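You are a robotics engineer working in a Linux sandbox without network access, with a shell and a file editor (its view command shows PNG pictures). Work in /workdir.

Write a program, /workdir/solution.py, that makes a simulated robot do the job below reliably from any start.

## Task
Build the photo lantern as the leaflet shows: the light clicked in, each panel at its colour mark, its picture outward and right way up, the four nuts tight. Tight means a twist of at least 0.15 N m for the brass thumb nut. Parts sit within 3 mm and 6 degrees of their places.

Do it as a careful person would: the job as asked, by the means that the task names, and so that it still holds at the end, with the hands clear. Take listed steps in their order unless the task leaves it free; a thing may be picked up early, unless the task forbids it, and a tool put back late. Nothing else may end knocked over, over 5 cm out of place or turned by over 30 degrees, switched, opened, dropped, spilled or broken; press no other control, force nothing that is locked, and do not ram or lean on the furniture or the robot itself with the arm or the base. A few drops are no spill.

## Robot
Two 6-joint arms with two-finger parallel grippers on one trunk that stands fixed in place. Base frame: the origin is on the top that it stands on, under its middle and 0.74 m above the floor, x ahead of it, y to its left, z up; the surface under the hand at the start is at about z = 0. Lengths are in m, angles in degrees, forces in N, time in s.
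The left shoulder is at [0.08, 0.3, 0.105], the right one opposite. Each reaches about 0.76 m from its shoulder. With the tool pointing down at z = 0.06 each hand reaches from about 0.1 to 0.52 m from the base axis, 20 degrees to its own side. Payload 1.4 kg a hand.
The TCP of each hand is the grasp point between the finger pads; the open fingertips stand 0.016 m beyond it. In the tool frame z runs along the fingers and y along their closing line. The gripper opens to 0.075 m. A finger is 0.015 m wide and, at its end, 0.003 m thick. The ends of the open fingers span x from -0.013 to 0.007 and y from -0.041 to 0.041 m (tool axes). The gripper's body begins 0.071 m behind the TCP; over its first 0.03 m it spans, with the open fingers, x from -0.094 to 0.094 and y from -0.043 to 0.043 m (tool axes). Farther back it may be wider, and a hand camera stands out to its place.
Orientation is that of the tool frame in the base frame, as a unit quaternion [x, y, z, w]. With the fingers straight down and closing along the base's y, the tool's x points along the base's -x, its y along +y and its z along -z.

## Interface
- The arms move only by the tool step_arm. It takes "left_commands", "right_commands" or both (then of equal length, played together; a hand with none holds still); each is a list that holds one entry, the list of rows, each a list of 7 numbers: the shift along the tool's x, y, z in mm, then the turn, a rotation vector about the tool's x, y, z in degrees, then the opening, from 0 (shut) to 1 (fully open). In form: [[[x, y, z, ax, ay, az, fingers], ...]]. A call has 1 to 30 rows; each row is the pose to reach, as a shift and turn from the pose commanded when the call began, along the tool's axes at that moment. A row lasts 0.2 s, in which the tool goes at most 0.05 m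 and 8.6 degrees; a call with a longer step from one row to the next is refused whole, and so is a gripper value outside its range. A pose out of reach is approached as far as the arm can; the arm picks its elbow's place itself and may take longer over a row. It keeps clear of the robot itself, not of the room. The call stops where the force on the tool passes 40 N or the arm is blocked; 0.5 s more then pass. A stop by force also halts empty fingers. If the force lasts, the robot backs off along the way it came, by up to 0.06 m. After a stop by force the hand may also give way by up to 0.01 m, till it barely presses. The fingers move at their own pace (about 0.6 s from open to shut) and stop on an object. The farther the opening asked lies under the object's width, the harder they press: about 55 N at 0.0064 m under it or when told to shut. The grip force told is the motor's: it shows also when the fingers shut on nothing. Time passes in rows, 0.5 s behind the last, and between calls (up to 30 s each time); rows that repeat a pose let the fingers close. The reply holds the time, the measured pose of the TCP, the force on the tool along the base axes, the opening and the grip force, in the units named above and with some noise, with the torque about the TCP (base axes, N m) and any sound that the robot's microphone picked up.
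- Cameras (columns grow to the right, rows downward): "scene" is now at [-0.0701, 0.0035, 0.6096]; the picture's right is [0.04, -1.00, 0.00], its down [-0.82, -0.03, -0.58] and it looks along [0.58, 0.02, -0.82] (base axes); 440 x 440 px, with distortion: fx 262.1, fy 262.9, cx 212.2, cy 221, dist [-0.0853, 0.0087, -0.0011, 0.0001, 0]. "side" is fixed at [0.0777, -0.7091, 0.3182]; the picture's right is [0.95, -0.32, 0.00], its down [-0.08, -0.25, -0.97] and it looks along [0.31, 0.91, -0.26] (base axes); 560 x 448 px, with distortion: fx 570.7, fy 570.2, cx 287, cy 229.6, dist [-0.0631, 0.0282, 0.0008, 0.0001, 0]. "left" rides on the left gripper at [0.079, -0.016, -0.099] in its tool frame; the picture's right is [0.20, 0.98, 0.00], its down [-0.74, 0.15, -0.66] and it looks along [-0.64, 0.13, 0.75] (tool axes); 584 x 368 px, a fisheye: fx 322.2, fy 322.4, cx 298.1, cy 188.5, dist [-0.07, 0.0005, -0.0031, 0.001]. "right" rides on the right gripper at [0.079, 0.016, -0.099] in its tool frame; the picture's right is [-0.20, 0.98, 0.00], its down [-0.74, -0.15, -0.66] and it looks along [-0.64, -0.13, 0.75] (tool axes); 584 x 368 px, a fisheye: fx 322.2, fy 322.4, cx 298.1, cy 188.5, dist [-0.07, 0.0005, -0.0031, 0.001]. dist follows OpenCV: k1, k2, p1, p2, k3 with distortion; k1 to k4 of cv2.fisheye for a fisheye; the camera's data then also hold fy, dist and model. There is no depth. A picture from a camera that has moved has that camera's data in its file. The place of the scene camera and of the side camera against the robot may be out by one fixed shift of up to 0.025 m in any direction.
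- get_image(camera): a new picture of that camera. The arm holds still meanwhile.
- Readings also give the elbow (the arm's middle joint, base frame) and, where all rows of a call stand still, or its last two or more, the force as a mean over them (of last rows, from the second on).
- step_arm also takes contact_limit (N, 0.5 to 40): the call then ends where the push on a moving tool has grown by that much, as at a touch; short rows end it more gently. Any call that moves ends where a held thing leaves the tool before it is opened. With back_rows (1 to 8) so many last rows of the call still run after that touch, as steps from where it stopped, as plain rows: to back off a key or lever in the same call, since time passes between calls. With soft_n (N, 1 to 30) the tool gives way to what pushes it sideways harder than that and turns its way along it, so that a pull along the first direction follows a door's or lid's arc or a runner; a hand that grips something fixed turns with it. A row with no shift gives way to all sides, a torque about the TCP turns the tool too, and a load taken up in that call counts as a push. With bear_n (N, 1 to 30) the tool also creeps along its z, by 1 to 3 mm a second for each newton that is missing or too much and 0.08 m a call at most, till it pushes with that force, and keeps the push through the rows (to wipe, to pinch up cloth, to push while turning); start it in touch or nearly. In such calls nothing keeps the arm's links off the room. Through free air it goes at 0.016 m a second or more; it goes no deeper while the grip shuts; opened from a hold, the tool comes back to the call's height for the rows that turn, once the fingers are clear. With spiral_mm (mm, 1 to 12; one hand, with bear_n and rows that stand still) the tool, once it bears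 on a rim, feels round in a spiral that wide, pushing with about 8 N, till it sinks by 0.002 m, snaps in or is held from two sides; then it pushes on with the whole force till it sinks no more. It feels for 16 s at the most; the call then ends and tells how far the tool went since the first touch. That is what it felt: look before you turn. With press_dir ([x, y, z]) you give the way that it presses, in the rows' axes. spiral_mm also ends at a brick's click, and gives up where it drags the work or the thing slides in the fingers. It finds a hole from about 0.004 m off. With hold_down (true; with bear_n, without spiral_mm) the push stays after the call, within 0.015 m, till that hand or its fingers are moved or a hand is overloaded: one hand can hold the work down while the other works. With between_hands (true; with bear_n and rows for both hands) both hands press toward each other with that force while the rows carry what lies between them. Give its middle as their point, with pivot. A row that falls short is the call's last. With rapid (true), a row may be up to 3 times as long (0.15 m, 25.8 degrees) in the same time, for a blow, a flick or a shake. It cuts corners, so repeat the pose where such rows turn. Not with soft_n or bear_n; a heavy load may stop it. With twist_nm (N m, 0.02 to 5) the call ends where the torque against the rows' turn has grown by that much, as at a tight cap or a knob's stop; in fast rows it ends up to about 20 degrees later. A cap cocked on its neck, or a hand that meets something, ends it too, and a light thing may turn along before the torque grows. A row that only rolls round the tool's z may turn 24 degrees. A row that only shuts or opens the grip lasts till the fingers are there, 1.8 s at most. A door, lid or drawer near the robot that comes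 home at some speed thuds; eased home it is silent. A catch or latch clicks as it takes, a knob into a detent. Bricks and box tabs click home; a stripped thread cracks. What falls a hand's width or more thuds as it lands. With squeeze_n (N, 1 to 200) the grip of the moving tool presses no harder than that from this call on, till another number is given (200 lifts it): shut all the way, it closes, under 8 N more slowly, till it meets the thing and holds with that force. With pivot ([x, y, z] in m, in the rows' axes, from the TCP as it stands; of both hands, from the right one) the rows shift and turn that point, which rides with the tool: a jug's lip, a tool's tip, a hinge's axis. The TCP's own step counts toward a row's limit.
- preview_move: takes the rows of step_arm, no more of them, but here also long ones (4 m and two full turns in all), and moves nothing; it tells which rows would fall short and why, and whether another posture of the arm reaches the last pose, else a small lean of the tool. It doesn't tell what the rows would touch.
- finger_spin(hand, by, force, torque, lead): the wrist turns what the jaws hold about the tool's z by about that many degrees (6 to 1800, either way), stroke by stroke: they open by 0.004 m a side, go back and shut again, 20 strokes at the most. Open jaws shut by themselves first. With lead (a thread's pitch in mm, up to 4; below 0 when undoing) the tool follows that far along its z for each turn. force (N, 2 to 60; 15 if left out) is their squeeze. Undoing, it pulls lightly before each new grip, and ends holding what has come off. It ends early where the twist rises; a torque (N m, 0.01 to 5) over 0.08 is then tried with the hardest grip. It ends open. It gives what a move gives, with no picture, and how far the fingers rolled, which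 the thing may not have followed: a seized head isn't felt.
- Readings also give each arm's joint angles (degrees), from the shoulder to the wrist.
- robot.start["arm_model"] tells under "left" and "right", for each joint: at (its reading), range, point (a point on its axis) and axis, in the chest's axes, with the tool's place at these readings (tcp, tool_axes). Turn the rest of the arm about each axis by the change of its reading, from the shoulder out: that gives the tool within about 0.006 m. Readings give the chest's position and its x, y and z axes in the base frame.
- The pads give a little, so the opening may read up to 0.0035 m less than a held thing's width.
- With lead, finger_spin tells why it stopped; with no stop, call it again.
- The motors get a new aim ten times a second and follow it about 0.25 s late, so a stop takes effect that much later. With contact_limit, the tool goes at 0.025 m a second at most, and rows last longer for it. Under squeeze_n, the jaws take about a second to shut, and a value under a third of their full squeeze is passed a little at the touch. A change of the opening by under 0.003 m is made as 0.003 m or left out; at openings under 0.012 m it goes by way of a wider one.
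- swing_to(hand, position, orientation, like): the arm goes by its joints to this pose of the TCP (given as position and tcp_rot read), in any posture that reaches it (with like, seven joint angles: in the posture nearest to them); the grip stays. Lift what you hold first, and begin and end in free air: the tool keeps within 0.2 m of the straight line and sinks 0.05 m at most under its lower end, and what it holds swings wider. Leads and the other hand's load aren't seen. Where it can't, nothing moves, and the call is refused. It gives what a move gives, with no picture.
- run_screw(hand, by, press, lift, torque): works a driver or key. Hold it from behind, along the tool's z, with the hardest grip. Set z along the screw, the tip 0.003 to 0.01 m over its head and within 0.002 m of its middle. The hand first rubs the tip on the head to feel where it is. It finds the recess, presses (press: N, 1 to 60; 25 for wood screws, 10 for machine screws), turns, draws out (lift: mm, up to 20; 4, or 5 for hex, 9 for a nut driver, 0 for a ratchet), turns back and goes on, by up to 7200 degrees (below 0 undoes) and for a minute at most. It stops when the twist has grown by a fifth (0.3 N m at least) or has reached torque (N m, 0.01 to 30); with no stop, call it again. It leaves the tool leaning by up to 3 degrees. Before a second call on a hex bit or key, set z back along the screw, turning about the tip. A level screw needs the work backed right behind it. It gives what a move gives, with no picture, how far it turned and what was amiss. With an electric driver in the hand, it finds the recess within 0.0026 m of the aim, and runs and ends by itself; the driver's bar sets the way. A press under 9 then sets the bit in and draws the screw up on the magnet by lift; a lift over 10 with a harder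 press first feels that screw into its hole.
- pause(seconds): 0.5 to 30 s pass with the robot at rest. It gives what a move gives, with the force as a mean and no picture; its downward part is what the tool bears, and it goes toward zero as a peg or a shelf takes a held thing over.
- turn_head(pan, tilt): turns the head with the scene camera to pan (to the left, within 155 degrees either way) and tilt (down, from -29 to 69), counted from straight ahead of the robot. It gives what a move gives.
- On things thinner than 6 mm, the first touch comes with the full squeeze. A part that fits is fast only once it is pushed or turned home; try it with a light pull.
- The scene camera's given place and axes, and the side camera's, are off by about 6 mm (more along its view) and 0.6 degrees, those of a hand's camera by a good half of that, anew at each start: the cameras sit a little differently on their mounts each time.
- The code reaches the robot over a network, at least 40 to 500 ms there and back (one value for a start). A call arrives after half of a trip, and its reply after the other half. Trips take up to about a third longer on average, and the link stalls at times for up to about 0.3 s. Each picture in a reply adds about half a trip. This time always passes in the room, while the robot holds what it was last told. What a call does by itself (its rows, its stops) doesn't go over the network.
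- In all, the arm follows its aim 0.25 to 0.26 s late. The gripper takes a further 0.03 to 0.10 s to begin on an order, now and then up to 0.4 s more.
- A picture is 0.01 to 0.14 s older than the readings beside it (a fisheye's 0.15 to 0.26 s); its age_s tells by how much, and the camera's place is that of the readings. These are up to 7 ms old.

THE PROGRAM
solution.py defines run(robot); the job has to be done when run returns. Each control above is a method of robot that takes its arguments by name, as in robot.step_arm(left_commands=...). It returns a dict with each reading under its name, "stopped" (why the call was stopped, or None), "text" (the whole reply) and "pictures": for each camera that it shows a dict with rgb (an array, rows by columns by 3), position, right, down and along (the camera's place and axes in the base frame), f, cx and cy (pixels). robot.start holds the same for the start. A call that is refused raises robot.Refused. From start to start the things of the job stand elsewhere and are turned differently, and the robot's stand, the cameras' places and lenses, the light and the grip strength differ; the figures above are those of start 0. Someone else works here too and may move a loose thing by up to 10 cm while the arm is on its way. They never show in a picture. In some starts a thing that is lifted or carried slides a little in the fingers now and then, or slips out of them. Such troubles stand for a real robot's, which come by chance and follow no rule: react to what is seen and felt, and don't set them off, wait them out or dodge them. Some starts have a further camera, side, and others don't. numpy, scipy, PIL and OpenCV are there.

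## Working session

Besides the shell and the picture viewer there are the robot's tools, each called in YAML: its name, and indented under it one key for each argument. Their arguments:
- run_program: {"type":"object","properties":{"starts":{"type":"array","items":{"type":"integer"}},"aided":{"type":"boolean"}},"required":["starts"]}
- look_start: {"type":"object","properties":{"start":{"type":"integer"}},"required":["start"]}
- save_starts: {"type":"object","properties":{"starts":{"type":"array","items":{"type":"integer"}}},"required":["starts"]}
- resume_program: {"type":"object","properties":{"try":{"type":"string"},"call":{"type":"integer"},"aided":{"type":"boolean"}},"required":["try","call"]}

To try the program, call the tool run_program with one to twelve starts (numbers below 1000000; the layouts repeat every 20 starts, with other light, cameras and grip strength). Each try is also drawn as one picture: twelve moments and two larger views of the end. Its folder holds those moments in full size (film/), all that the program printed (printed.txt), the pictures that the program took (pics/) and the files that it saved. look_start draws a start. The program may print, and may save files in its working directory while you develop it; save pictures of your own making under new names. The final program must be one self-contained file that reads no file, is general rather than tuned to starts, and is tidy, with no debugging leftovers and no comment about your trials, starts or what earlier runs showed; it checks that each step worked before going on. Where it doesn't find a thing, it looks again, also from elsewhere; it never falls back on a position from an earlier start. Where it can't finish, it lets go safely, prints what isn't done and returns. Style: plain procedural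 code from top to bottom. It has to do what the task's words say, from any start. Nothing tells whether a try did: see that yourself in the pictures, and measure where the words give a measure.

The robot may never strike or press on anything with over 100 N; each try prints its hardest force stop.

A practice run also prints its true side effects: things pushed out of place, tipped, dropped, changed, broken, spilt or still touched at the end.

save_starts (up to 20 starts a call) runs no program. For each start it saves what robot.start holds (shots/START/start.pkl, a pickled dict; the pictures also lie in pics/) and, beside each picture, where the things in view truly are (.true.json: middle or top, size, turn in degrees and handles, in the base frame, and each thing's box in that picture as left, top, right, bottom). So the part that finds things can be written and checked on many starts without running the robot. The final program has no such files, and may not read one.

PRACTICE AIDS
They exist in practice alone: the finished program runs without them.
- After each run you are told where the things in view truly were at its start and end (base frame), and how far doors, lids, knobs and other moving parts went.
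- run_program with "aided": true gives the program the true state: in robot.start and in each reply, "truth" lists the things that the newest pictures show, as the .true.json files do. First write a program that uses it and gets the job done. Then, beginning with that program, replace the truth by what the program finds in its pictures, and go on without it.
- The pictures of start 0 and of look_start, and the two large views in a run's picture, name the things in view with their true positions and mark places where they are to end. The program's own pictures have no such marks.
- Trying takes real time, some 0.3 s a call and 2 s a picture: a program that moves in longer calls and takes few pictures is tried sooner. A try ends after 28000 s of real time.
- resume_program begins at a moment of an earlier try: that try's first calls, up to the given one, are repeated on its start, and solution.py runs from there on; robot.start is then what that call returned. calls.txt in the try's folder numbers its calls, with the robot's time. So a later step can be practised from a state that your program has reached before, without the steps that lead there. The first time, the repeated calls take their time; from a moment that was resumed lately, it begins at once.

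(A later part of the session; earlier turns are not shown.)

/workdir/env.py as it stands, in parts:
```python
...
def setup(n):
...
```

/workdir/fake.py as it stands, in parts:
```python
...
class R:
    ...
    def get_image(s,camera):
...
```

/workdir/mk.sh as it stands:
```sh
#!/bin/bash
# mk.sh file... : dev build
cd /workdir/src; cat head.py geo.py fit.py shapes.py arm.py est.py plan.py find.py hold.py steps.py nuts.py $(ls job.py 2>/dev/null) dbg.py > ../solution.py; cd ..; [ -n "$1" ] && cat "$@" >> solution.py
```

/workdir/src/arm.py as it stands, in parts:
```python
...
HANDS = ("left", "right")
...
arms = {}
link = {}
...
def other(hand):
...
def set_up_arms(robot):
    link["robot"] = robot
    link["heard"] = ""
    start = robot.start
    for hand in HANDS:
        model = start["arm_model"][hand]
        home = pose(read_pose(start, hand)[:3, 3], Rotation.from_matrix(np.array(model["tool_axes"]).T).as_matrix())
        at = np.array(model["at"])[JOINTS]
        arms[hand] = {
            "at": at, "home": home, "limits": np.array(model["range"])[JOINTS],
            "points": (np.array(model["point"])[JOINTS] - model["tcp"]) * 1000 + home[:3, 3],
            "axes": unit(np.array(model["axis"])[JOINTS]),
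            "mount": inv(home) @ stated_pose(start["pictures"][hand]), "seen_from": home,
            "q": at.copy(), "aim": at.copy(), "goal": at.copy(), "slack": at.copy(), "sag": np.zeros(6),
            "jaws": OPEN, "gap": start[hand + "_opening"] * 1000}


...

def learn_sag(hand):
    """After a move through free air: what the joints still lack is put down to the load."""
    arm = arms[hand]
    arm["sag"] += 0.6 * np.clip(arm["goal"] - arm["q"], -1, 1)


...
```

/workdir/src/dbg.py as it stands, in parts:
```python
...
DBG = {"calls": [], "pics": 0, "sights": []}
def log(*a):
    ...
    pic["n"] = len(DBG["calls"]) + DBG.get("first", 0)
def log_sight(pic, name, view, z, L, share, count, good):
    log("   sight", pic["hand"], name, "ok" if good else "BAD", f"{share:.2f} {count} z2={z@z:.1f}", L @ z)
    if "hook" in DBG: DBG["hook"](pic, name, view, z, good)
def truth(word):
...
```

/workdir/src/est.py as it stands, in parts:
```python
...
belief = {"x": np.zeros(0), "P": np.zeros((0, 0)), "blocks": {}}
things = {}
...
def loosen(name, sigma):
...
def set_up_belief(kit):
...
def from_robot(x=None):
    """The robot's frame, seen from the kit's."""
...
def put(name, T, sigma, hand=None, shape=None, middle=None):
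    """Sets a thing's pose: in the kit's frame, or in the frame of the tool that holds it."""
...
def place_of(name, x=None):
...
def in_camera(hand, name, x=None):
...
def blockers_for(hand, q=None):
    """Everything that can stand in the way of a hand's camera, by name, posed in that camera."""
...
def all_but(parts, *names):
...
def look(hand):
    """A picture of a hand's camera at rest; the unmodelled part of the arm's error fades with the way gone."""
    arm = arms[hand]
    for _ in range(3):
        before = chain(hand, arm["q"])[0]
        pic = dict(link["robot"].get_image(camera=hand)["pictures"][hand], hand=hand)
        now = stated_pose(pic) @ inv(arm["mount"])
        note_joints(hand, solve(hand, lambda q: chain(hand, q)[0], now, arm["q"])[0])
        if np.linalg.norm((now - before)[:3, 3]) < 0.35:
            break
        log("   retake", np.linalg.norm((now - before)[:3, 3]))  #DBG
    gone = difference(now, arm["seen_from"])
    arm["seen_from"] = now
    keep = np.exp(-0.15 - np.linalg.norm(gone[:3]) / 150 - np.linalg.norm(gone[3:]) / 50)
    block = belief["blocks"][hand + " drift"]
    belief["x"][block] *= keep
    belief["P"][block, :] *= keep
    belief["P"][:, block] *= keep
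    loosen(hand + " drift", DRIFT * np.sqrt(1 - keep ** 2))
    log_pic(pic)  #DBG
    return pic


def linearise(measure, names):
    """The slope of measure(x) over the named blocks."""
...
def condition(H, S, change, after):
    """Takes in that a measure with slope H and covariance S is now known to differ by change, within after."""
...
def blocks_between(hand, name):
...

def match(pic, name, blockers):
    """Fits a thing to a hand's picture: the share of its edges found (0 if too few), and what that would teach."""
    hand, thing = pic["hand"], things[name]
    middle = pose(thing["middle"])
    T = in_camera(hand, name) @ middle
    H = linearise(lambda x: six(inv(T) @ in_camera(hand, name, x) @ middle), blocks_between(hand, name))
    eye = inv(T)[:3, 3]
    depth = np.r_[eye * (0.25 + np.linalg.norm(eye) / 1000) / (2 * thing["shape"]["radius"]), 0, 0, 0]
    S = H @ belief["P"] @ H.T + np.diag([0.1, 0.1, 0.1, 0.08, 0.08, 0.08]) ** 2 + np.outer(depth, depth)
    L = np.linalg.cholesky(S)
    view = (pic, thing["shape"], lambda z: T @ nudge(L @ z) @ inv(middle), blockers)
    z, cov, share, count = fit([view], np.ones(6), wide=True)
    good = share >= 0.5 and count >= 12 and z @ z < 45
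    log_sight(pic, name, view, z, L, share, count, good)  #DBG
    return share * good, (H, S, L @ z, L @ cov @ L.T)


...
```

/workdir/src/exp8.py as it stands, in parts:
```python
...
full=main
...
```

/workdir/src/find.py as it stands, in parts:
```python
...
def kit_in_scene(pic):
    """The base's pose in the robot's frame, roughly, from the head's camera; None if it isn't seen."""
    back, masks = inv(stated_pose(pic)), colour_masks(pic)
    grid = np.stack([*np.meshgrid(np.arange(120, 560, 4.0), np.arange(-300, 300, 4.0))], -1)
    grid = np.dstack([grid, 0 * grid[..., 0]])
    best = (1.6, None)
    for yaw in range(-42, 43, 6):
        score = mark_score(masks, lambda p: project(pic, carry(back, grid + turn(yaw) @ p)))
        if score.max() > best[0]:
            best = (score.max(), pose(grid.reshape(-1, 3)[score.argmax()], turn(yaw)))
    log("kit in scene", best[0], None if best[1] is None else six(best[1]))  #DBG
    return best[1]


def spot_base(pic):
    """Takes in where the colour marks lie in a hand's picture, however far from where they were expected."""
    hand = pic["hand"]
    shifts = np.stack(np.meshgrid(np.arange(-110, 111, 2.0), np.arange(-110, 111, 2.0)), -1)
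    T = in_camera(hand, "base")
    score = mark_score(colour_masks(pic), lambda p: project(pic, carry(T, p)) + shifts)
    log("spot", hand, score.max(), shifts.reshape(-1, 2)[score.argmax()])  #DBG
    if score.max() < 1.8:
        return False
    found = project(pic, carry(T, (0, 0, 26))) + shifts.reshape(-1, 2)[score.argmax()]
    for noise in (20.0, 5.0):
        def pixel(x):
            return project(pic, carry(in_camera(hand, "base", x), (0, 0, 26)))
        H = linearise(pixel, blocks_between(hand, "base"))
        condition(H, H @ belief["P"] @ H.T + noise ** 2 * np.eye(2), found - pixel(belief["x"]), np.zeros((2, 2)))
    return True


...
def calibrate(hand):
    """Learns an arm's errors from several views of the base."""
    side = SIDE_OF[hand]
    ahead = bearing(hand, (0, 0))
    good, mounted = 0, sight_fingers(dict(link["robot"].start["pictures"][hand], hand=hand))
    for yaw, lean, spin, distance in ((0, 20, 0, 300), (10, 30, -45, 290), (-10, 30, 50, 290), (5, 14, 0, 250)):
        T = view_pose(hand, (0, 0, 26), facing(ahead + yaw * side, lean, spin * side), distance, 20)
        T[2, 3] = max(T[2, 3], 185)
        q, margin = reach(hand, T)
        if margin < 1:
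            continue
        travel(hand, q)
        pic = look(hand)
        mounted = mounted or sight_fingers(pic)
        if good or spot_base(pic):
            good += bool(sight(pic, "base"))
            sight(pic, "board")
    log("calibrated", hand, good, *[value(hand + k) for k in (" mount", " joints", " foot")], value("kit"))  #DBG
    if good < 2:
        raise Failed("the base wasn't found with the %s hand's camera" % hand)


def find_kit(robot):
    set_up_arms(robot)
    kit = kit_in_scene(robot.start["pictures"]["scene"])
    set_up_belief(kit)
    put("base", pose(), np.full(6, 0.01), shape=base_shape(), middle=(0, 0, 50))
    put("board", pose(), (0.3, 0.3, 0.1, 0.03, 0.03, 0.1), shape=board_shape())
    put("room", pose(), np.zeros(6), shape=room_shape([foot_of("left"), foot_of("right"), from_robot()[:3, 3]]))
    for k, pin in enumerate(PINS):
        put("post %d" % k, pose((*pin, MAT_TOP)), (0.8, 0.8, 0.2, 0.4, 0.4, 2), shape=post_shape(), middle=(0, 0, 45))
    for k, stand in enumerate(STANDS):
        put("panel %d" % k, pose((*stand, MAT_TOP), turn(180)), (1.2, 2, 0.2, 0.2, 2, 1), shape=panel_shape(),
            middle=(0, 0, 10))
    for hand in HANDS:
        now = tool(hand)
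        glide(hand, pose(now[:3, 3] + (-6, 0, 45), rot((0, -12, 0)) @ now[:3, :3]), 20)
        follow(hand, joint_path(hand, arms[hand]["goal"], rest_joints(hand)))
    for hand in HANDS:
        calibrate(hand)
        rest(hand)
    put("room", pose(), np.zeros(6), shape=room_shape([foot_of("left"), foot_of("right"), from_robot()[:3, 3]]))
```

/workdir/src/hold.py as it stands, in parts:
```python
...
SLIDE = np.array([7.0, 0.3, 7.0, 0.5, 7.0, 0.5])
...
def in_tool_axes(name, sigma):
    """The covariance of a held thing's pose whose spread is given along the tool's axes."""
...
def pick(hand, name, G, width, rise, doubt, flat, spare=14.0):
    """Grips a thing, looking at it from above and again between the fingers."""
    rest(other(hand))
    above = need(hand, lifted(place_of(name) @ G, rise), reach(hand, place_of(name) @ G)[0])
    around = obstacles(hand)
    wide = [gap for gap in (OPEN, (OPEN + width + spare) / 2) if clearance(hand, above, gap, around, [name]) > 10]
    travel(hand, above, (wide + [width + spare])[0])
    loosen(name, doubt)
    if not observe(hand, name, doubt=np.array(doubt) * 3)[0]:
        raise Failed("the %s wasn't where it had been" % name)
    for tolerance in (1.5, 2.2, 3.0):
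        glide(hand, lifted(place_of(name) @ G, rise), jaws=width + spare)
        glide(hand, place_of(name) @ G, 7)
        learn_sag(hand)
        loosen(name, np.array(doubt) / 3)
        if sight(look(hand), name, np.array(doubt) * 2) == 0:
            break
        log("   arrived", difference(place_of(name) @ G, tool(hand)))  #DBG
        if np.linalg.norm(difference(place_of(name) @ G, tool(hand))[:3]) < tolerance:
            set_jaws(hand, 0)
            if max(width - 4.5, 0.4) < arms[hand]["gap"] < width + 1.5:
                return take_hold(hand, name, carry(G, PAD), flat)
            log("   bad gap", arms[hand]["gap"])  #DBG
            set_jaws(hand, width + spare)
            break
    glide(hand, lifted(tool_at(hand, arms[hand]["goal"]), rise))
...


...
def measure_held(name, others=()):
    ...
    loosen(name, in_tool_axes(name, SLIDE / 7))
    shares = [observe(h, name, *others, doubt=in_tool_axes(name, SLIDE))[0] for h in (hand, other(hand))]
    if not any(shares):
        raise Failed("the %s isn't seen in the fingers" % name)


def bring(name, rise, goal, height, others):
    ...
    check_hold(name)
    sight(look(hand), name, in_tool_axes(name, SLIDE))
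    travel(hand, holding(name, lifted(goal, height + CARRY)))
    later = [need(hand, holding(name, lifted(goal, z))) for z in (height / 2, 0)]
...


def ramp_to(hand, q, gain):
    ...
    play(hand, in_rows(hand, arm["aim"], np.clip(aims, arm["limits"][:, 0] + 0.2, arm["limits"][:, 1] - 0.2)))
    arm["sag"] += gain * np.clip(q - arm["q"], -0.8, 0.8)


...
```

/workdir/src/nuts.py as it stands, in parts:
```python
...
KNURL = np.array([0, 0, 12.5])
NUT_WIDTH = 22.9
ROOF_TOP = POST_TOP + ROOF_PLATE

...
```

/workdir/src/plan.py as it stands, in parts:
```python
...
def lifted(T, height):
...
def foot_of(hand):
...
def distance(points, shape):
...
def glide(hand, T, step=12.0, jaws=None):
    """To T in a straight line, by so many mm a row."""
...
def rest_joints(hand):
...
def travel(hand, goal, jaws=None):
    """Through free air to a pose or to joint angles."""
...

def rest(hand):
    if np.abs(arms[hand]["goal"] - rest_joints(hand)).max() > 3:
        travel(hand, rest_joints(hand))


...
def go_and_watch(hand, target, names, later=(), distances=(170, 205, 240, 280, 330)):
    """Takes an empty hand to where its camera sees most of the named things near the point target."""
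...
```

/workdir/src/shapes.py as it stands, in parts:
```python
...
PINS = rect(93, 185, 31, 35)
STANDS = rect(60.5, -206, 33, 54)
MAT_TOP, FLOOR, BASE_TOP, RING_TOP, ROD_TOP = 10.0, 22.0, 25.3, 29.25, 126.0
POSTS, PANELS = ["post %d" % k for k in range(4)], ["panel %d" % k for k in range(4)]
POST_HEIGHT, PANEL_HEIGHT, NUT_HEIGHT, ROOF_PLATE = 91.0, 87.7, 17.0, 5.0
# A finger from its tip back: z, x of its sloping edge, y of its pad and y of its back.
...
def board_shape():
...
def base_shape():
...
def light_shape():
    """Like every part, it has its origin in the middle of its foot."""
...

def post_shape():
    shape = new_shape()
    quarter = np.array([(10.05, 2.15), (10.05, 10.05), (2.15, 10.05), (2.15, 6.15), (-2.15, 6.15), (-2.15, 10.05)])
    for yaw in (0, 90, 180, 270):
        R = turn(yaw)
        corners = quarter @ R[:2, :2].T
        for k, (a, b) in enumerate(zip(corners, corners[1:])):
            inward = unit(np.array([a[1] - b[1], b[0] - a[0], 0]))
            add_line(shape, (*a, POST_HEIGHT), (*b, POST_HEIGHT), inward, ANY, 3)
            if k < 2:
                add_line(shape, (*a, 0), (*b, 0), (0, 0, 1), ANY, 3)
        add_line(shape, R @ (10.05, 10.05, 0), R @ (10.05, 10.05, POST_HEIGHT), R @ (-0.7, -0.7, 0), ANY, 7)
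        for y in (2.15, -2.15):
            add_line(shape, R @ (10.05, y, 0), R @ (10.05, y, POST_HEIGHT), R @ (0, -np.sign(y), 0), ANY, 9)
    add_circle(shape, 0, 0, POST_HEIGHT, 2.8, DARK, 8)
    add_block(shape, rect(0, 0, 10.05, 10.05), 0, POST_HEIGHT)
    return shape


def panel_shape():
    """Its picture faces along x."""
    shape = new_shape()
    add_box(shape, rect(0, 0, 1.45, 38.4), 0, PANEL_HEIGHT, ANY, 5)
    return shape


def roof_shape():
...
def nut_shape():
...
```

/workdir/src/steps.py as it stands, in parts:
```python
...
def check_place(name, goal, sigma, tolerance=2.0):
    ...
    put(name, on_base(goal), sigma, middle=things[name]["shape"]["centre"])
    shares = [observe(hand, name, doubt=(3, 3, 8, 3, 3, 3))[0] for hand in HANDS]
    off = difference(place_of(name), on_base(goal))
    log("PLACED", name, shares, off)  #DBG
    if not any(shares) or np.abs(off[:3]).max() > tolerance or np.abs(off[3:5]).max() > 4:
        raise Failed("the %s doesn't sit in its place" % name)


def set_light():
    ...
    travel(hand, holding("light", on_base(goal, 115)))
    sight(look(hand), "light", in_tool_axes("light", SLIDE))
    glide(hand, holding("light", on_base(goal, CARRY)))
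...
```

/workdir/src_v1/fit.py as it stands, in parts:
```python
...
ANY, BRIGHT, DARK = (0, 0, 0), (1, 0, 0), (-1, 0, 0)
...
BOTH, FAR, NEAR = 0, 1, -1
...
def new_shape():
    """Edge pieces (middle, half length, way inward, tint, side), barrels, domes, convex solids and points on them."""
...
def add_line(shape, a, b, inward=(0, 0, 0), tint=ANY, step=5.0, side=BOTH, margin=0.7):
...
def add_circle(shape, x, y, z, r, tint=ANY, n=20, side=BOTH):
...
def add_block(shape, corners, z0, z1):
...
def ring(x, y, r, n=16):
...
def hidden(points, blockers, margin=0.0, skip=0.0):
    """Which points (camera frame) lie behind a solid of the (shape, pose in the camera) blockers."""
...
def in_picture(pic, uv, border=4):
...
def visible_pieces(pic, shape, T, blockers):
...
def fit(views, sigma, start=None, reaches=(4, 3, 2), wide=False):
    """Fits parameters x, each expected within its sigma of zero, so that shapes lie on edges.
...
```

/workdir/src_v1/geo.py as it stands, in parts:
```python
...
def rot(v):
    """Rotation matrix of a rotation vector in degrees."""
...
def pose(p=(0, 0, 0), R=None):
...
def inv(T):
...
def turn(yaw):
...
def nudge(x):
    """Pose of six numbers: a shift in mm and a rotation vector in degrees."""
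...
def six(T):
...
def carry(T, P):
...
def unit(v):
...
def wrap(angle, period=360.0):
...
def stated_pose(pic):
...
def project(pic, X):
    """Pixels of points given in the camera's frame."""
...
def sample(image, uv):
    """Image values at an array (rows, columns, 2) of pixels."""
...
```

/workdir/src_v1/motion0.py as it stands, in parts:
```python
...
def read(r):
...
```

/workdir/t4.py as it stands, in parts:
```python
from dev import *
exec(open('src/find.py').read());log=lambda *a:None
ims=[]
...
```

View /workdir/view/a.png

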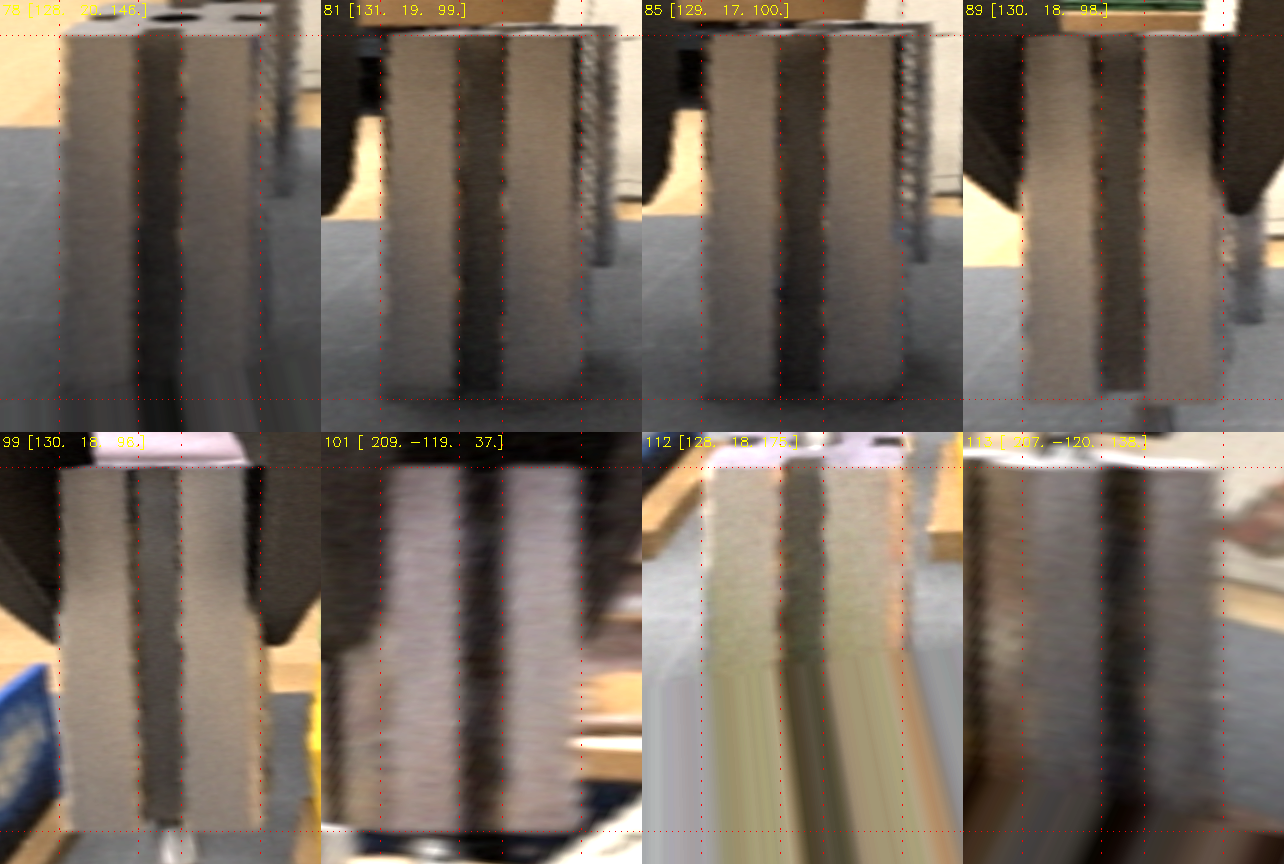

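```bash
cd /workdir; export OMP_NUM_THREADS=1; python3 - <<'E'
s=open('src/shapes.py').read()
i=s.index('def post_shape(');j=s.index('def panel_shape(')
s=s[:i]+'''def post_shape():
    """Its corners are bevelled, and each face has a dark slot."""
    shape = new_shape()
    top = np.array([0, 0, POST_HEIGHT])
    quarter = np.array([(10, 2.3, 0), (10, 9.3, 0), (9.3, 10, 0), (2.3, 10, 0), (2.3, 6.1, 0), (-2.3, 6.1, 0)])
    corners = []
    for R in map(turn, (0, 90, 180, 270)):
        points = quarter @ R.T
        corners += [points[1, :2], points[2, :2]]
        for k in (0, 2, 4):
            inward = unit(np.cross((0, 0, 1), points[k + 1] - points[k]))
            add_line(shape, points[k] + top, points[k + 1] + top, inward, ANY, 3, margin=0.4)
            if k < 4:
                add_line(shape, points[k], points[k + 1], (0, 0, 1), ANY, 3)
        for k, face in ((1, (1, 0, 0)), (1, (0.7, 0.7, 0)), (2, (0.7, 0.7, 0)), (2, (0, 1, 0))):
            add_line(shape, points[k], points[k] + top, -R @ face, ANY, 7, FAR)
        for y in (2.3, -2.3):
            add_line(shape, R @ (10, y, 0), R @ (10, y, 0) + top, R @ (0, -np.sign(y), 0), DARK, 9)
    add_circle(shape, 0, 0, POST_HEIGHT, 2.8, DARK, 8)
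    add_block(shape, corners, 0, POST_HEIGHT)
    return shape


'''+s[j:]
open('src/shapes.py','w').write(s)
s=open('src/est.py').read()
s=s.replace("[:3, 3]) < 0.35:","[:3, 3]) < 0.8:")
i=s.index('def match(')
s=s[:i]+'''def match(shots, name):
    """Fits a thing to pictures, each given with what blocks its view.

    Returns the share of its edges found (0 if too few), and what that would teach."""
    shape, middle = things[name]["shape"], pose(things[name]["middle"])
    hands = [pic["hand"] for pic, _ in shots]
    expected = [in_camera(hand, name) @ middle for hand in hands]
    H = np.vstack([linearise(lambda x: six(inv(T) @ in_camera(hand, name, x) @ middle), blocks_between(hand, name))
                   for hand, T in zip(hands, expected)])
    S = H @ belief["P"] @ H.T + np.diag([0.1, 0.1, 0.1, 0.08, 0.08, 0.08] * len(shots)) ** 2
    for k, T in enumerate(expected):
        depth = inv(T)[:3, 3] * (0.25 + np.linalg.norm(T[:3, 3]) / 1000) / (2 * shape["radius"])
        S[6 * k:6 * k + 3, 6 * k:6 * k + 3] += np.outer(depth, depth)
    L = np.linalg.cholesky(S)
    views = [(pic, shape, lambda z, T=T, rows=rows: T @ nudge(rows @ z) @ inv(middle), blockers)
             for (pic, blockers), T, rows in zip(shots, expected, np.split(L, len(shots)))]
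    z, cov, share, count = fit(views, np.ones(len(L)), wide=True)
    good = share >= 0.5 and count >= 12 and z @ z < 45
    log_sight(name, views, z, L, share, count, good)  #DBG
    return share * good, (H, S, L @ z, L @ cov @ L.T)


def sight(pics, name, doubt=None):
    """Takes in where pictures show a thing; it may also have moved by doubt, if that fits clearly better.

    Returns the share of its edges found, 0 if it isn't there, and None if it is out of view."""
    shots = [(pic, all_but(blockers_for(pic["hand"]), name)) for pic in pics]
    shots = [(pic, blockers) for pic, blockers in shots
             if len(visible_pieces(pic, things[name]["shape"], in_camera(pic["hand"], name), blockers)) >= 16]
    if not shots:
        return None
    share, lesson = match(shots, name)
    if doubt is not None and share < 0.93:
        before = belief["P"].copy()
        loosen(name, doubt)
        moved, other_lesson = match(shots, name)
        if moved > share + (0.06 if len(shots) > 1 else 0.12):
            log("   MOVED", name, other_lesson[2][:6])  #DBG
            condition(*other_lesson)
            loosen(name, np.asarray(doubt) * 0.3 ** np.ndim(doubt))
            share, lesson = match(shots, name)
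        else:
            belief["P"] = before
    if share:
        condition(*lesson)
    return share


def observe(hands, *names, doubt=None):
    """Takes pictures, finds the cameras' places from the board and the base, and then sights the named things.

    The first of them may have moved by doubt; tells how well that one was seen."""
    pics = [look(hand) for hand in hands]
    for name in ("board", "base"):
        for pic in pics:
            sight([pic], name)
    for name in names[1:]:
        sight(pics, name)
    return sight(pics, names[0], doubt) if names else None


'''
open('src/est.py','w').write(s)
def rep(f,*pairs):
    s=open(f).read()
    for a,b in zip(pairs[::2],pairs[1::2]):
        assert a in s,(f,a); s=s.replace(a,b)
    open(f,'w').write(s)
rep('src/dbg.py','''def log_sight(pic, name, view, z, L, share, count, good):
    log("   sight", pic["hand"], name, "ok" if good else "BAD", f"{share:.2f} {count} z2={z@z:.1f}", L @ z)
    if "hook" in DBG: DBG["hook"](pic, name, view, z, good)''','''def log_sight(name, views, z, L, share, count, good):
    log("   sight", "".join(v[0]["hand"][0] for v in views), name, "ok" if good else "BAD", f"{share:.2f} {count} z2={z@z:.1f}", (L @ z)[:6].round(1))
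    for view in views:
        if "hook" in DBG: DBG["hook"](view[0], name, view, z, good)''')
rep('src/find.py','sight(pic, "base")','sight([pic], "base")','sight(pic, "board")','sight([pic], "board")')
rep('src/hold.py','if not observe(hand, name, doubt=np.array(doubt) * 3)[0]:','if not observe([hand], name, doubt=np.array(doubt) * 3):',
'''        glide(hand, place_of(name) @ G, 7)
        learn_sag(hand)
        loosen(name, np.array(doubt) / 3)
        if sight(look(hand), name, np.array(doubt) * 2) == 0:
            break
''','''        glide(hand, lifted(place_of(name) @ G, rise * 0.45), 7)
        learn_sag(hand, 1.0)
        glide(hand, place_of(name) @ G, 5)
        learn_sag(hand, 0.5)
        loosen(name, np.array(doubt) / 3)
        if sight([look(hand)], name, np.array(doubt) * 2) == 0:
            break
''','for tolerance in (1.5, 2.2, 3.0):','for tolerance in (1.8, 2.4, 3.0):',
'''    shares = [observe(h, name, *others, doubt=in_tool_axes(name, SLIDE))[0] for h in (hand, other(hand))]
    if not any(shares):
''','''    if not observe((hand, other(hand)), name, *others, doubt=in_tool_axes(name, SLIDE)):
''','    sight(look(hand), name, in_tool_axes(name, SLIDE))\n','')
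rep('src/arm.py','def learn_sag(hand):','def learn_sag(hand, gain=0.6):','arm["sag"] += 0.6 *','arm["sag"] += gain *')
rep('src/steps.py','''    shares = [observe(hand, name, doubt=(3, 3, 8, 3, 3, 3))[0] for hand in HANDS]
''','''    seen = observe(HANDS, name, doubt=(0.5, 0.5, 8, 1, 1, 1))
''','log("PLACED", name, shares, off)','log("PLACED", name, seen, off)','if not any(shares) or','if not seen or','sight(look(hand), "light"','sight([look(hand)], "light"')
rep('lg.py',"sight \\w+ (base|board) ok","sight \\w+ (base|board) ok")
E
./mk.sh; cat > t21.py <<'E'
exec(open('env.py').read())
import sys
ims=[]
for n in map(int,sys.argv[1:]):
    st=setup(n);pic=dict(st['pictures']['scene']);K=kit_in_scene(pic);T=inv(stated_pose(pic))@K
    s=np.array([8,8,12,.8,.8,2.]);sh=[board_shape(),base_shape()]
    z,cov,share,cnt=fit([(pic,x,lambda z:T@nudge(z),[]) for x in sh],s,wide=True);T=T@nudge(z)
    g=np.stack(np.meshgrid(np.arange(400,-460,-2.),np.arange(230,-260,-2.)),-1)[...,::-1]
    im=sample(pic['rgb'],project(pic,carry(T,np.dstack([g,0*g[...,0]+17]))))[...,::-1].copy()
    for o in st['truth']:
        if any(w in o['name'] for w in('nut','puck','roof')):
            c=carry(from_robot(),np.array(o['centre'])*1000);cv2.circle(im,(int((400-c[1])/2),int((230-c[0])/2)),11,(255,0,255),1)
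    cv2.putText(im,f'{n} {share:.2f}',(2,12),0,.45,(0,255,0));ims.append(im)
cv2.imwrite('view/a.png',np.vstack([np.hstack(ims[k:k+3]) for k in range(0,len(ims),3)]))
E
python3 t21.py 0 1 2 3 5 6 8 12 15 16 18 19
```

```text
(no output)
```

View /workdir/view/a.png

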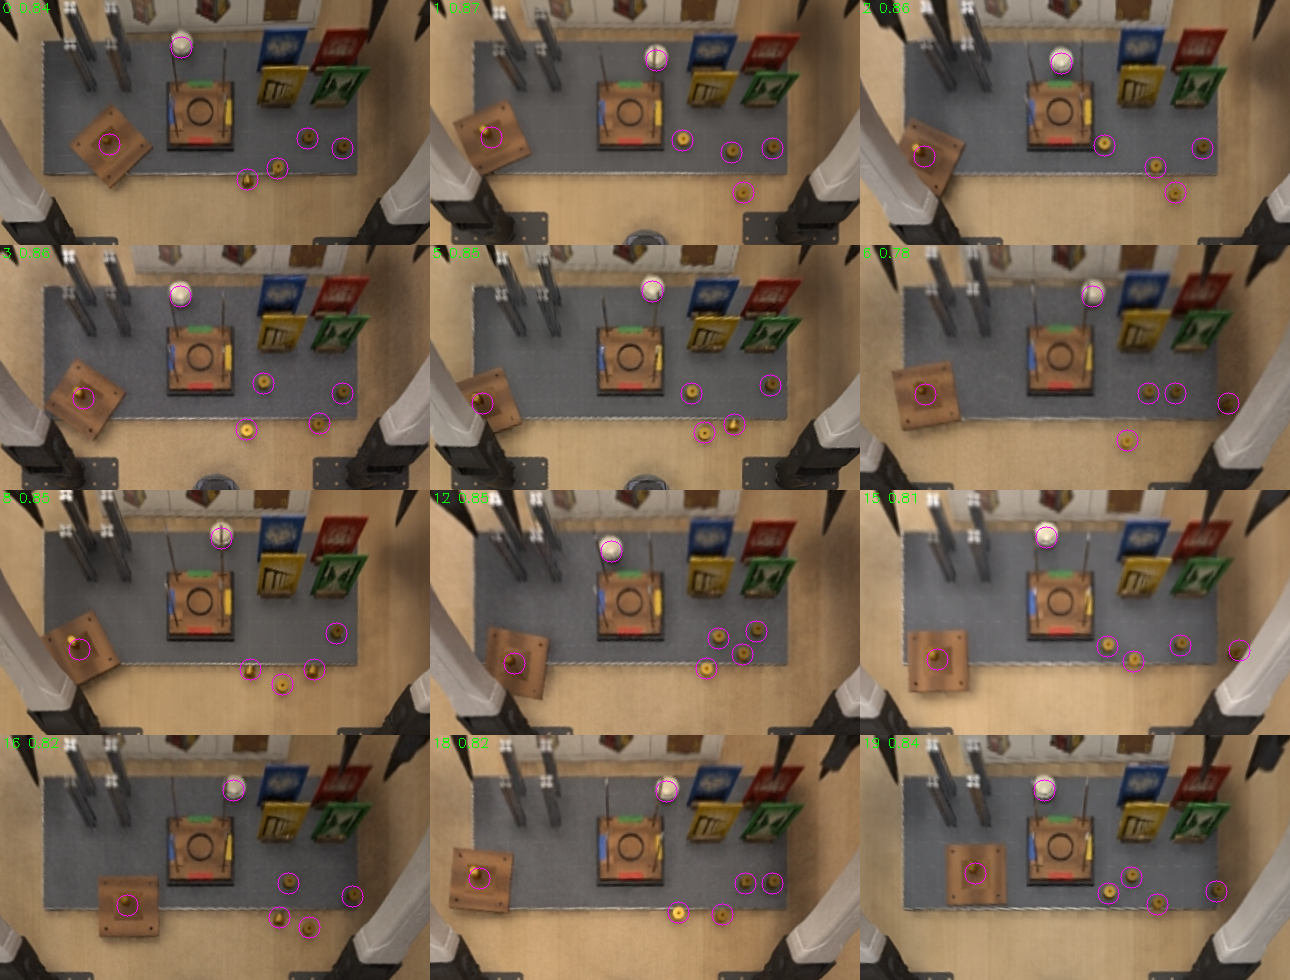

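```bash
cd /workdir; export OMP_NUM_THREADS=1; cat > src/seek.py <<'E'
# ---------------------------------------------------------------- finding the loose parts

CELL = 2.0
MAP = np.stack(np.meshgrid(np.arange(-260, 240, CELL), np.arange(-470, 471, CELL), indexing="ij"), -1)


def table_map(pic, T):
    """A picture with the kit at T in its camera, redrawn as a map of the table: red, green and blue."""
    image = sample(pic["rgb"], project(pic, carry(T, np.dstack([MAP, np.full(MAP.shape[:2], 16)]))))
    return cv2.split(image.astype(np.float32) + 6)


def shifted(image, x, y):
    return sample(image, np.indices(image.shape).transpose(1, 2, 0)[..., ::-1] + np.array([y, x]) / CELL)


def blob_score(image, radius, around):
    """How far round spots stand out from nearly all their surroundings."""
    outside = np.sort([shifted(cv2.GaussianBlur(image, (0, 0), 1.2), x, y) for x, y in ring(0, 0, around, 10)], 0)
    return cv2.GaussianBlur(image, (0, 0), radius / CELL / 2) - outside[-3]


def nut_score(red, green, blue):
    brass = (green - blue) / (green + blue) * np.clip((red / green - 1) * 8, 0, 1) * np.clip(green / red * 5 - 2, 0, 1)
    return blob_score(brass, 9, 20) / 0.07, 0 * red


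def light_score(red, green, blue):
    return blob_score(np.log(np.minimum(green, blue)), 17, 33) / 0.25, 0 * red


def roof_score(red, green, blue):
    """How well a square of even brown, at its best turn, stands out along its rim."""
    warmth = cv2.GaussianBlur((red - blue) / (red + blue), (0, 0), 1)
    shade = cv2.GaussianBlur(np.log(green), (0, 0), 1)
    scores = []
    for yaw in range(0, 90, 5):
        total = 0
        for R in (turn(yaw + quarter)[:2, :2] for quarter in (0, 90, 180, 270)):
            for y in (-45, 0, 45):
                inner, outer = R @ (53, y), R @ (66, y)
                brown = shifted(warmth, *inner)
                step = np.maximum(brown - shifted(warmth, *outer), (shifted(shade, *outer) - shifted(shade, *inner)) / 3)
                total = total + np.clip(step / 0.12, 0, 1) * np.clip(brown * 10 - 1.5, 0, 1)
        scores.append(total / 6)
    return np.max(scores, 0), np.argmax(scores, 0) * 5.0


def spots_in(pic, T, score_of, apart, ignore):
    """The poses (x, y, turn) at which a kind of part seems to lie, the likeliest first; known things don't count."""
    score, yaw = score_of(*table_map(pic, T))
    known = [(thing["shape"], T @ place_of(name)) for name, thing in things.items() if name not in ignore]
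    spots = []
    while score.max() > 1 and len(spots) < 8:
        cell = np.unravel_index(score.argmax(), score.shape)
        point = carry(T, [(*MAP[cell], 20 if score_of is nut_score else 26)])
        if in_picture(pic, project(pic, point))[0] and not hidden(point, known, margin=1)[0]:
            spots.append(np.r_[MAP[cell], yaw[cell], score[cell]])
        score[np.linalg.norm(MAP - MAP[cell], axis=2) < apart] = 0
    return spots


def overview():
    """Swings both arms aside and takes a picture with the head's camera; gives it with the kit's pose in it."""
    for hand in HANDS:
        rest(hand, 40)
    pic = dict(link["robot"].get_image(camera="scene")["pictures"]["scene"])
    return pic, align_scene(pic)


def ground_at(x, y, margin=0.0):
    """The height of the mat or the table."""
    return MAT_TOP if abs(x - 22.2) < 135 + margin and abs(y) < 320 + margin else 0.0


def ways_to_lie(name, x, y, yaw):
    """The poses in which a part seen at x, y can rest, the usual one first."""
    levels = dict.fromkeys(ground_at(x, y, margin) for margin in (0, 8, -8))
    if name == "roof":
        return [pose((x, y, ground_at(x, y, 20)), turn(yaw))]
    poses = [pose((x, y, z)) for z in levels]
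    if name in NUTS:
        poses += [pose((x, y, z + NUT_HEIGHT), rot((180, 0, 0))) for z in levels]
        poses += [pose((x, y, z + NUT_WIDTH / 2), turn(way) @ rot((0, 90, 0))) @ pose((0, 0, -10))
                  for z in levels for way in range(0, 360, 30)]
    return poses


def put_loose(name, T):
    """Notes a part as lying at about T; it is surer of its height and slope than of its place."""
    shape, middle = (nut_shape(), 10) if name in NUTS else (light_shape(), 10) if name == "light" else (roof_shape(), 5)
    at_edge = ground_at(*T[:2, 3], shape["radius"] / 2) != ground_at(*T[:2, 3], -shape["radius"] / 2)
    slope = 4 if at_edge else 0.4
    spin = 3 if name == "roof" else 10 if abs(T[2, 2]) < 0.5 else 0.1
    R = np.kron(np.eye(2), T[:3, :3])
    put(name, T, R.T @ np.diag(np.square([4, 4, slope / 2, slope, slope, spin])) @ R, None, shape, (0, 0, middle))


def survey(names):
    """Notes where the head's camera shows the named loose parts; gives the likely spots for each."""
    pic, T = overview()
    spots = {}
    for name in names:
        things.pop(name, None)
    for kind, score_of, apart in (("roof", roof_score, 90), ("light", light_score, 40), ("nut", nut_score, 21)):
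        sought = [name for name in names if name.startswith(kind)]
        if sought:
            found = spots_in(pic, T, score_of, apart, ("board",))
            log("   survey", kind, np.array(found))  #DBG
            for k, name in enumerate(sought):
                spots[name] = found[k:] + found[:k]
                if k < len(found):
                    put_loose(name, ways_to_lie(name, *found[k][:3])[0])
    return spots


def inspect(name, spot):
    """Looks closely at a spot for the part and for the way it lies; True if it is there."""
    poses = ways_to_lie(name, *spot[:3])
    put_loose(name, poses[0])
    for hand in sorted(HANDS, key=lambda hand: np.linalg.norm(foot_of(hand)[:2] - spot[:2])):
        rest(other(hand))
        if not go_and_watch(hand, poses[0][:3, 3] + (0, 0, 12), [name], (), (150, 180, 220, 270, 330)):
            continue
        pic = look(hand)
        sight([pic], "board")
        blockers = all_but(blockers_for(hand), name)
        shares = []
        for T in poses:
            put_loose(name, T)
            shares.append(match([(pic, blockers)], name)[0])
        log("   inspect", name, np.array(shares))  #DBG
        put_loose(name, poses[int(np.argmax(shares))])
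        if max(shares) > 0.55 and sight([pic], name):
            return True
    return False


E
python3 - <<'E'
def rep(f,*pairs):
    s=open(f).read()
    for a,b in zip(pairs[::2],pairs[1::2]):
        assert a in s,(f,a); s=s.replace(a,b)
    open(f,'w').write(s)
rep('src/find.py','''def spot_base(pic):''','''def align_scene(pic):
    """The kit's pose in the head's camera, from the edges of the board and the base."""
    T = inv(stated_pose(pic)) @ link["kit in scene"]
    views = [(pic, shape, lambda x: T @ nudge(x), []) for shape in (board_shape(), base_shape())]
    x, _, share, _ = fit(views, (8, 8, 12, 0.8, 0.8, 2), wide=True)
    log("   scene", share, x)  #DBG
    if share > 0.5:
        link["kit in scene"] = link["kit in scene"] @ nudge(x)
    return inv(stated_pose(pic)) @ link["kit in scene"]


def spot_base(pic):''','''    set_up_belief(kit)
''','''    link["kit in scene"] = kit
    align_scene(robot.start["pictures"]["scene"])
    set_up_belief(kit)
''')
rep('src/plan.py','''def rest(hand):
    if np.abs(arms[hand]["goal"] - rest_joints(hand)).max() > 3:
        travel(hand, rest_joints(hand))
''','''def rest(hand, aside=0.0):
    """Parks an arm high up, swung outward by at least so many degrees."""
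    q = rest_joints(hand)
    q[0] = min(q[0] - aside, arms[hand]["goal"][0]) if np.abs(arms[hand]["goal"] - q)[1:].max() < 3 else q[0] - aside
    if np.abs(arms[hand]["goal"] - q).max() > 3:
        travel(hand, q)
''')
rep('src/shapes.py','''POSTS, PANELS = ["post %d" % k for k in range(4)], ["panel %d" % k for k in range(4)]''','''POSTS, PANELS, NUTS = (["%s %d" % (kind, k) for k in range(4)] for kind in ("post", "panel", "nut"))''','POST_HEIGHT, PANEL_HEIGHT, NUT_HEIGHT, ROOF_PLATE = 91.0, 87.7, 17.0, 5.0','POST_HEIGHT, PANEL_HEIGHT, NUT_HEIGHT, NUT_WIDTH, ROOF_PLATE = 91.0, 87.7, 17.0, 22.9, 5.0')
rep('src/nuts.py','NUT_WIDTH = 22.9\n','')
rep('mk.sh','find.py hold.py','find.py seek.py hold.py')
E
./mk.sh; cat > t22.py <<'E'
exec(open('env.py').read())
import sys,time
for n in map(int,sys.argv[1:]):
    st=setup(n);pic=dict(st['pictures']['scene']);link['kit in scene']=kit_in_scene(pic);align_scene(pic)
    for k, pin in enumerate(PINS): put("post %d" % k, pose((*pin, MAT_TOP)), np.zeros(6), shape=post_shape())
    for k, stand in enumerate(STANDS): put("panel %d" % k, pose((*stand, MAT_TOP), turn(180)), np.zeros(6), shape=panel_shape())
    overview=lambda:(pic,align_scene(pic));t=time.time()
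    sp=survey(['roof','light']+NUTS);row=[]
    for name,w in(('roof','roof'),('light','puck'),('nut 0','nut')):
        tr=[(carry(from_robot(),np.array(o['centre'])*1000)[:2],o['yaw']) for o in st['truth'] if w in o['name']]
        for s in sp[name]:
            d=[np.linalg.norm(s[:2]-c) for c,_ in tr];k=np.argmin(d)
            row.append(f"{d[k]:.0f}/{s[3]:.1f}"+(f"/{wrap(s[2]-tr[k][1],90):.0f}d" if w=='roof' else '') if d[k]<20 else f"X({s[0]:.0f},{s[1]:.0f})/{s[3]:.1f}")
        row.append('|')
    print(n,*row,f'{time.time()-t:.1f}s')
E
python3 t22.py $(seq 0 19)
```

```text
0 | | | 0.5s
1 | | | 0.6s
2 7/1.4/5d | X(162,284)/1.3 | X(164,318)/1.3 | 0.6s
3 X(-120,-292)/1.0 X(-40,-348)/1.0 | X(-170,238)/1.1 | 6/6.1 3/4.2 | 0.6s
4 X(-178,-250)/1.2 X(-30,-346)/1.2 | | 6/6.0 0/4.3 | 0.6s
5 10/1.1/0d | | X(212,368)/1.8 | 0.6s
6 X(218,-342)/1.5 X(-36,-298)/1.1 X(-182,-210)/1.1 | | 4/5.9 7/4.2 1/4.0 X(24,-240)/1.9 | 0.6s
7 | | | 0.6s
8 8/1.5/-2d X(-184,148)/1.1 X(238,392)/1.1 | X(158,200)/3.0 X(156,268)/2.2 | X(168,322)/1.5 X(238,336)/1.1 | 0.6s
9 5/1.5/1d | X(170,204)/2.5 X(150,266)/1.7 | | 0.6s
10 X(-182,-206)/1.1 X(-28,-324)/1.0 | | 6/6.1 7/5.9 1/4.3 | 0.6s
11 | | | 0.6s
12 | | | 0.6s
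13 | | 6/5.7 | 0.6s
14 6/1.8/-3d X(-182,-260)/1.1 X(-182,204)/1.0 | | | 0.7s
15 | | | 0.6s
16 X(-182,-214)/1.3 | | 1/4.1 7/4.1 | 0.6s
17 X(-182,-252)/1.0 | | 1/4.0 8/3.7 | 0.7s
18 | | | 0.6s
19 X(-182,-208)/1.0 | | 7/4.7 6/3.8 X(24,-276)/1.9 | 0.7s
```

```bash
cd /workdir; export OMP_NUM_THREADS=1; python3 - <<'E'
s=open('src/seek.py').read()
s=s.replace('''def spots_in(pic, T, score_of, apart, ignore):''','''def spots_in(pic, T, score_of, apart):''').replace('''if name not in ignore]''','''if name not in ("board", "room")]''').replace('apart, ("board",))','apart)')
s=s.replace('''        point = carry(T, [(*MAP[cell], 20 if score_of is nut_score else 26)])
        if in_picture(pic, project(pic, point))[0] and not hidden(point, known, margin=1)[0]:
''','''        point = np.array([(*MAP[cell], 20)])
        free = distance(point, things["room"]["shape"]) > 0 and not hidden(carry(T, point), known, margin=1)[0]
        if free and in_picture(pic, project(pic, carry(T, point)))[0]:
''')
open('src/seek.py','w').write(s)
E
./mk.sh;python3 t22.py $(seq 0 19)
```

```text
0 8/2.0/1d X(224,-396)/1.3 X(232,340)/1.3 X(20,-216)/1.2 X(-68,-360)/1.1 X(-182,-262)/1.0 | X(62,-224)/3.5 4/2.5 X(118,-222)/1.4 X(180,-164)/1.2 | 6/6.4 6/5.8 8/5.2 8/4.8 X(24,-274)/2.2 X(22,-240)/2.2 X(90,-240)/2.1 X(162,-108)/1.5 | 0.6s
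1 2/1.9/-4d X(-4,-166)/1.2 X(180,-372)/1.1 X(-42,-346)/1.1 X(-142,-264)/1.0 | X(64,-228)/2.8 13/2.2 X(110,-206)/1.2 | 5/6.4 5/6.3 6/6.2 1/4.2 X(22,-242)/2.1 X(90,-240)/2.1 X(162,-112)/1.2 X(164,140)/1.2 | 0.6s
2 7/1.4/5d X(2,-114)/1.1 | X(62,-224)/2.7 14/2.6 X(116,-218)/1.7 X(162,284)/1.3 | 4/6.2 5/5.9 5/5.8 1/4.4 X(24,-272)/2.0 X(24,-242)/2.0 X(164,-100)/1.4 X(164,318)/1.3 | 0.6s
3 1/1.8/4d X(22,-132)/1.1 X(-76,-70)/1.1 X(188,-382)/1.0 X(-120,-292)/1.0 X(-40,-348)/1.0 | X(62,-224)/3.0 13/2.8 X(110,-220)/1.3 X(156,188)/1.3 X(156,268)/1.2 X(-170,238)/1.1 | 5/6.2 6/6.1 1/4.3 3/4.2 X(24,-242)/1.9 X(162,-232)/1.5 X(164,-106)/1.3 | 0.6s
4 9/2.0/0d X(178,-258)/1.3 X(214,-342)/1.3 X(-46,-114)/1.3 X(230,400)/1.2 X(-178,-250)/1.2 X(-30,-346)/1.2 X(-8,-230)/1.1 | X(60,-224)/3.0 17/2.5 X(112,-208)/1.5 | 6/6.3 6/6.0 0/4.3 9/4.2 X(24,-242)/2.3 13/1.6 X(162,-110)/1.3 X(156,430)/1.2 | 0.6s
5 X(-44,-358)/1.2 X(-116,-296)/1.2 10/1.1/0d X(10,-108)/1.0 X(154,-358)/1.0 | 10/2.8 X(62,-228)/2.7 X(110,-208)/1.9 | 4/6.2 6/5.9 8/4.1 1/4.0 X(-80,304)/3.6 X(24,-276)/2.2 X(22,-242)/2.0 X(90,-244)/1.9 | 0.6s
6 8/1.8/0d X(218,-342)/1.5 X(218,396)/1.2 X(-36,-298)/1.1 X(-182,-210)/1.1 X(18,-172)/1.0 | X(66,-228)/2.5 8/2.4 X(114,-206)/1.3 | 4/5.9 6/5.8 7/4.2 1/4.0 X(24,-240)/1.9 X(158,430)/1.6 | 0.5s
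7 7/1.7/1d X(216,-402)/1.2 X(130,-366)/1.1 X(-48,-240)/1.1 X(-180,-268)/1.0 | X(60,-224)/2.6 17/2.3 X(112,-208)/1.4 | 5/5.8 7/5.0 5/4.9 8/4.4 X(24,-274)/2.1 X(24,-242)/1.9 X(88,-242)/1.8 X(160,136)/1.0 | 0.6s
8 8/1.5/-2d X(44,-218)/1.5 X(-184,148)/1.1 X(42,-112)/1.1 X(238,392)/1.1 | X(158,200)/3.0 X(64,-224)/2.9 X(126,-220)/1.6 | 6/6.5 9/5.0 10/5.0 1/4.3 X(22,-240)/2.4 X(90,-234)/1.8 X(168,322)/1.5 X(164,-102)/1.3 | 0.5s
9 5/1.5/1d X(16,-166)/1.1 X(-116,-178)/1.0 | X(62,-224)/2.9 11/2.6 X(170,204)/2.5 X(112,-218)/1.3 | 4/5.9 4/5.8 7/4.7 2/4.1 X(24,-242)/2.0 X(166,-102)/1.1 | 0.6s
10 8/1.9/2d X(216,-344)/1.4 X(-182,-206)/1.1 X(218,392)/1.1 X(36,-112)/1.1 X(-28,-324)/1.0 | X(70,-230)/2.8 12/2.8 X(114,-208)/1.5 | 6/6.1 7/5.9 7/5.8 1/4.3 X(24,-240)/2.0 | 0.5s
11 7/1.9/2d X(216,-346)/1.5 X(-164,-234)/1.4 X(210,390)/1.2 X(122,-82)/1.1 X(-34,-346)/1.1 X(-22,-132)/1.1 | X(62,-224)/3.0 12/2.7 X(112,-208)/1.6 X(156,262)/1.1 | 6/5.9 7/5.8 7/5.7 1/4.2 X(22,-242)/2.3 X(88,-242)/2.1 X(148,422)/1.1 | 0.6s
12 5/1.5/1d X(16,-168)/1.2 | 9/2.7 X(58,-224)/2.1 X(112,-216)/1.6 X(-196,210)/1.4 X(160,274)/1.3 | 6/6.0 5/6.0 6/5.8 2/4.0 X(24,-242)/2.1 X(158,320)/1.5 X(164,-102)/1.0 | 0.5s
13 2/1.9/0d X(12,-170)/1.1 | X(60,-224)/2.7 12/2.6 X(110,-212)/1.2 X(152,188)/1.1 | 4/5.9 6/5.7 5/5.7 2/3.8 X(90,-242)/2.1 X(24,-276)/2.0 X(22,-244)/1.6 X(206,374)/1.2 | 0.6s
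14 6/1.8/-3d X(224,336)/1.3 X(210,-394)/1.2 X(-182,-260)/1.1 X(-182,204)/1.0 | X(64,-226)/2.8 16/2.6 X(128,-210)/1.5 X(158,186)/1.1 | 6/6.2 6/6.2 5/5.9 1/4.4 X(24,-274)/2.2 X(24,-244)/2.0 X(164,370)/1.3 X(154,-232)/1.2 | 0.6s
15 7/1.9/-1d X(210,-344)/1.2 X(222,392)/1.1 X(-182,-210)/1.0 | 7/2.5 X(62,-226)/2.2 X(108,-206)/1.7 | 5/5.6 4/5.3 9/4.5 6/3.9 X(24,-276)/1.8 X(22,-244)/1.5 X(154,422)/1.2 X(162,190)/1.0 | 0.6s
16 8/1.9/0d X(218,-342)/1.3 X(112,-340)/1.3 X(-182,-214)/1.3 X(18,-172)/1.2 X(212,392)/1.2 X(78,-240)/1.2 | X(62,-224)/2.7 14/2.4 X(112,-206)/1.4 X(154,264)/1.4 | 6/5.9 7/4.3 1/4.1 7/4.1 X(24,-276)/2.4 X(24,-242)/2.1 X(88,-242)/1.9 X(142,422)/1.1 | 0.6s
17 3/1.8/3d X(178,-262)/1.3 X(216,-344)/1.2 X(218,396)/1.2 X(18,-172)/1.2 X(-182,-252)/1.0 | 15/2.8 X(62,-224)/2.6 X(112,-208)/1.4 | 6/5.9 8/5.2 1/4.0 8/3.7 X(24,-278)/2.0 X(24,-242)/2.0 X(88,-244)/1.7 X(102,-310)/1.2 | 0.6s
18 9/1.9/0d X(212,-348)/1.4 X(-178,-220)/1.2 X(-44,-346)/1.2 X(220,382)/1.2 X(14,-216)/1.1 | 15/2.5 X(62,-226)/2.2 X(110,-208)/1.7 | 7/6.0 4/5.6 1/4.0 2/3.8 X(24,-240)/2.3 X(88,-250)/2.3 X(166,210)/1.1 X(166,186)/1.1 | 0.6s
19 6/2.0/-1d X(210,-342)/1.4 X(16,-122)/1.1 X(-182,-208)/1.0 X(210,386)/1.0 | 15/2.5 X(68,-230)/2.4 X(152,260)/1.3 X(112,-206)/1.2 | 5/5.7 6/5.6 7/4.7 6/3.8 X(24,-276)/1.9 X(24,-242)/1.9 X(88,-242)/1.8 X(164,136)/1.3 | 0.6s
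```

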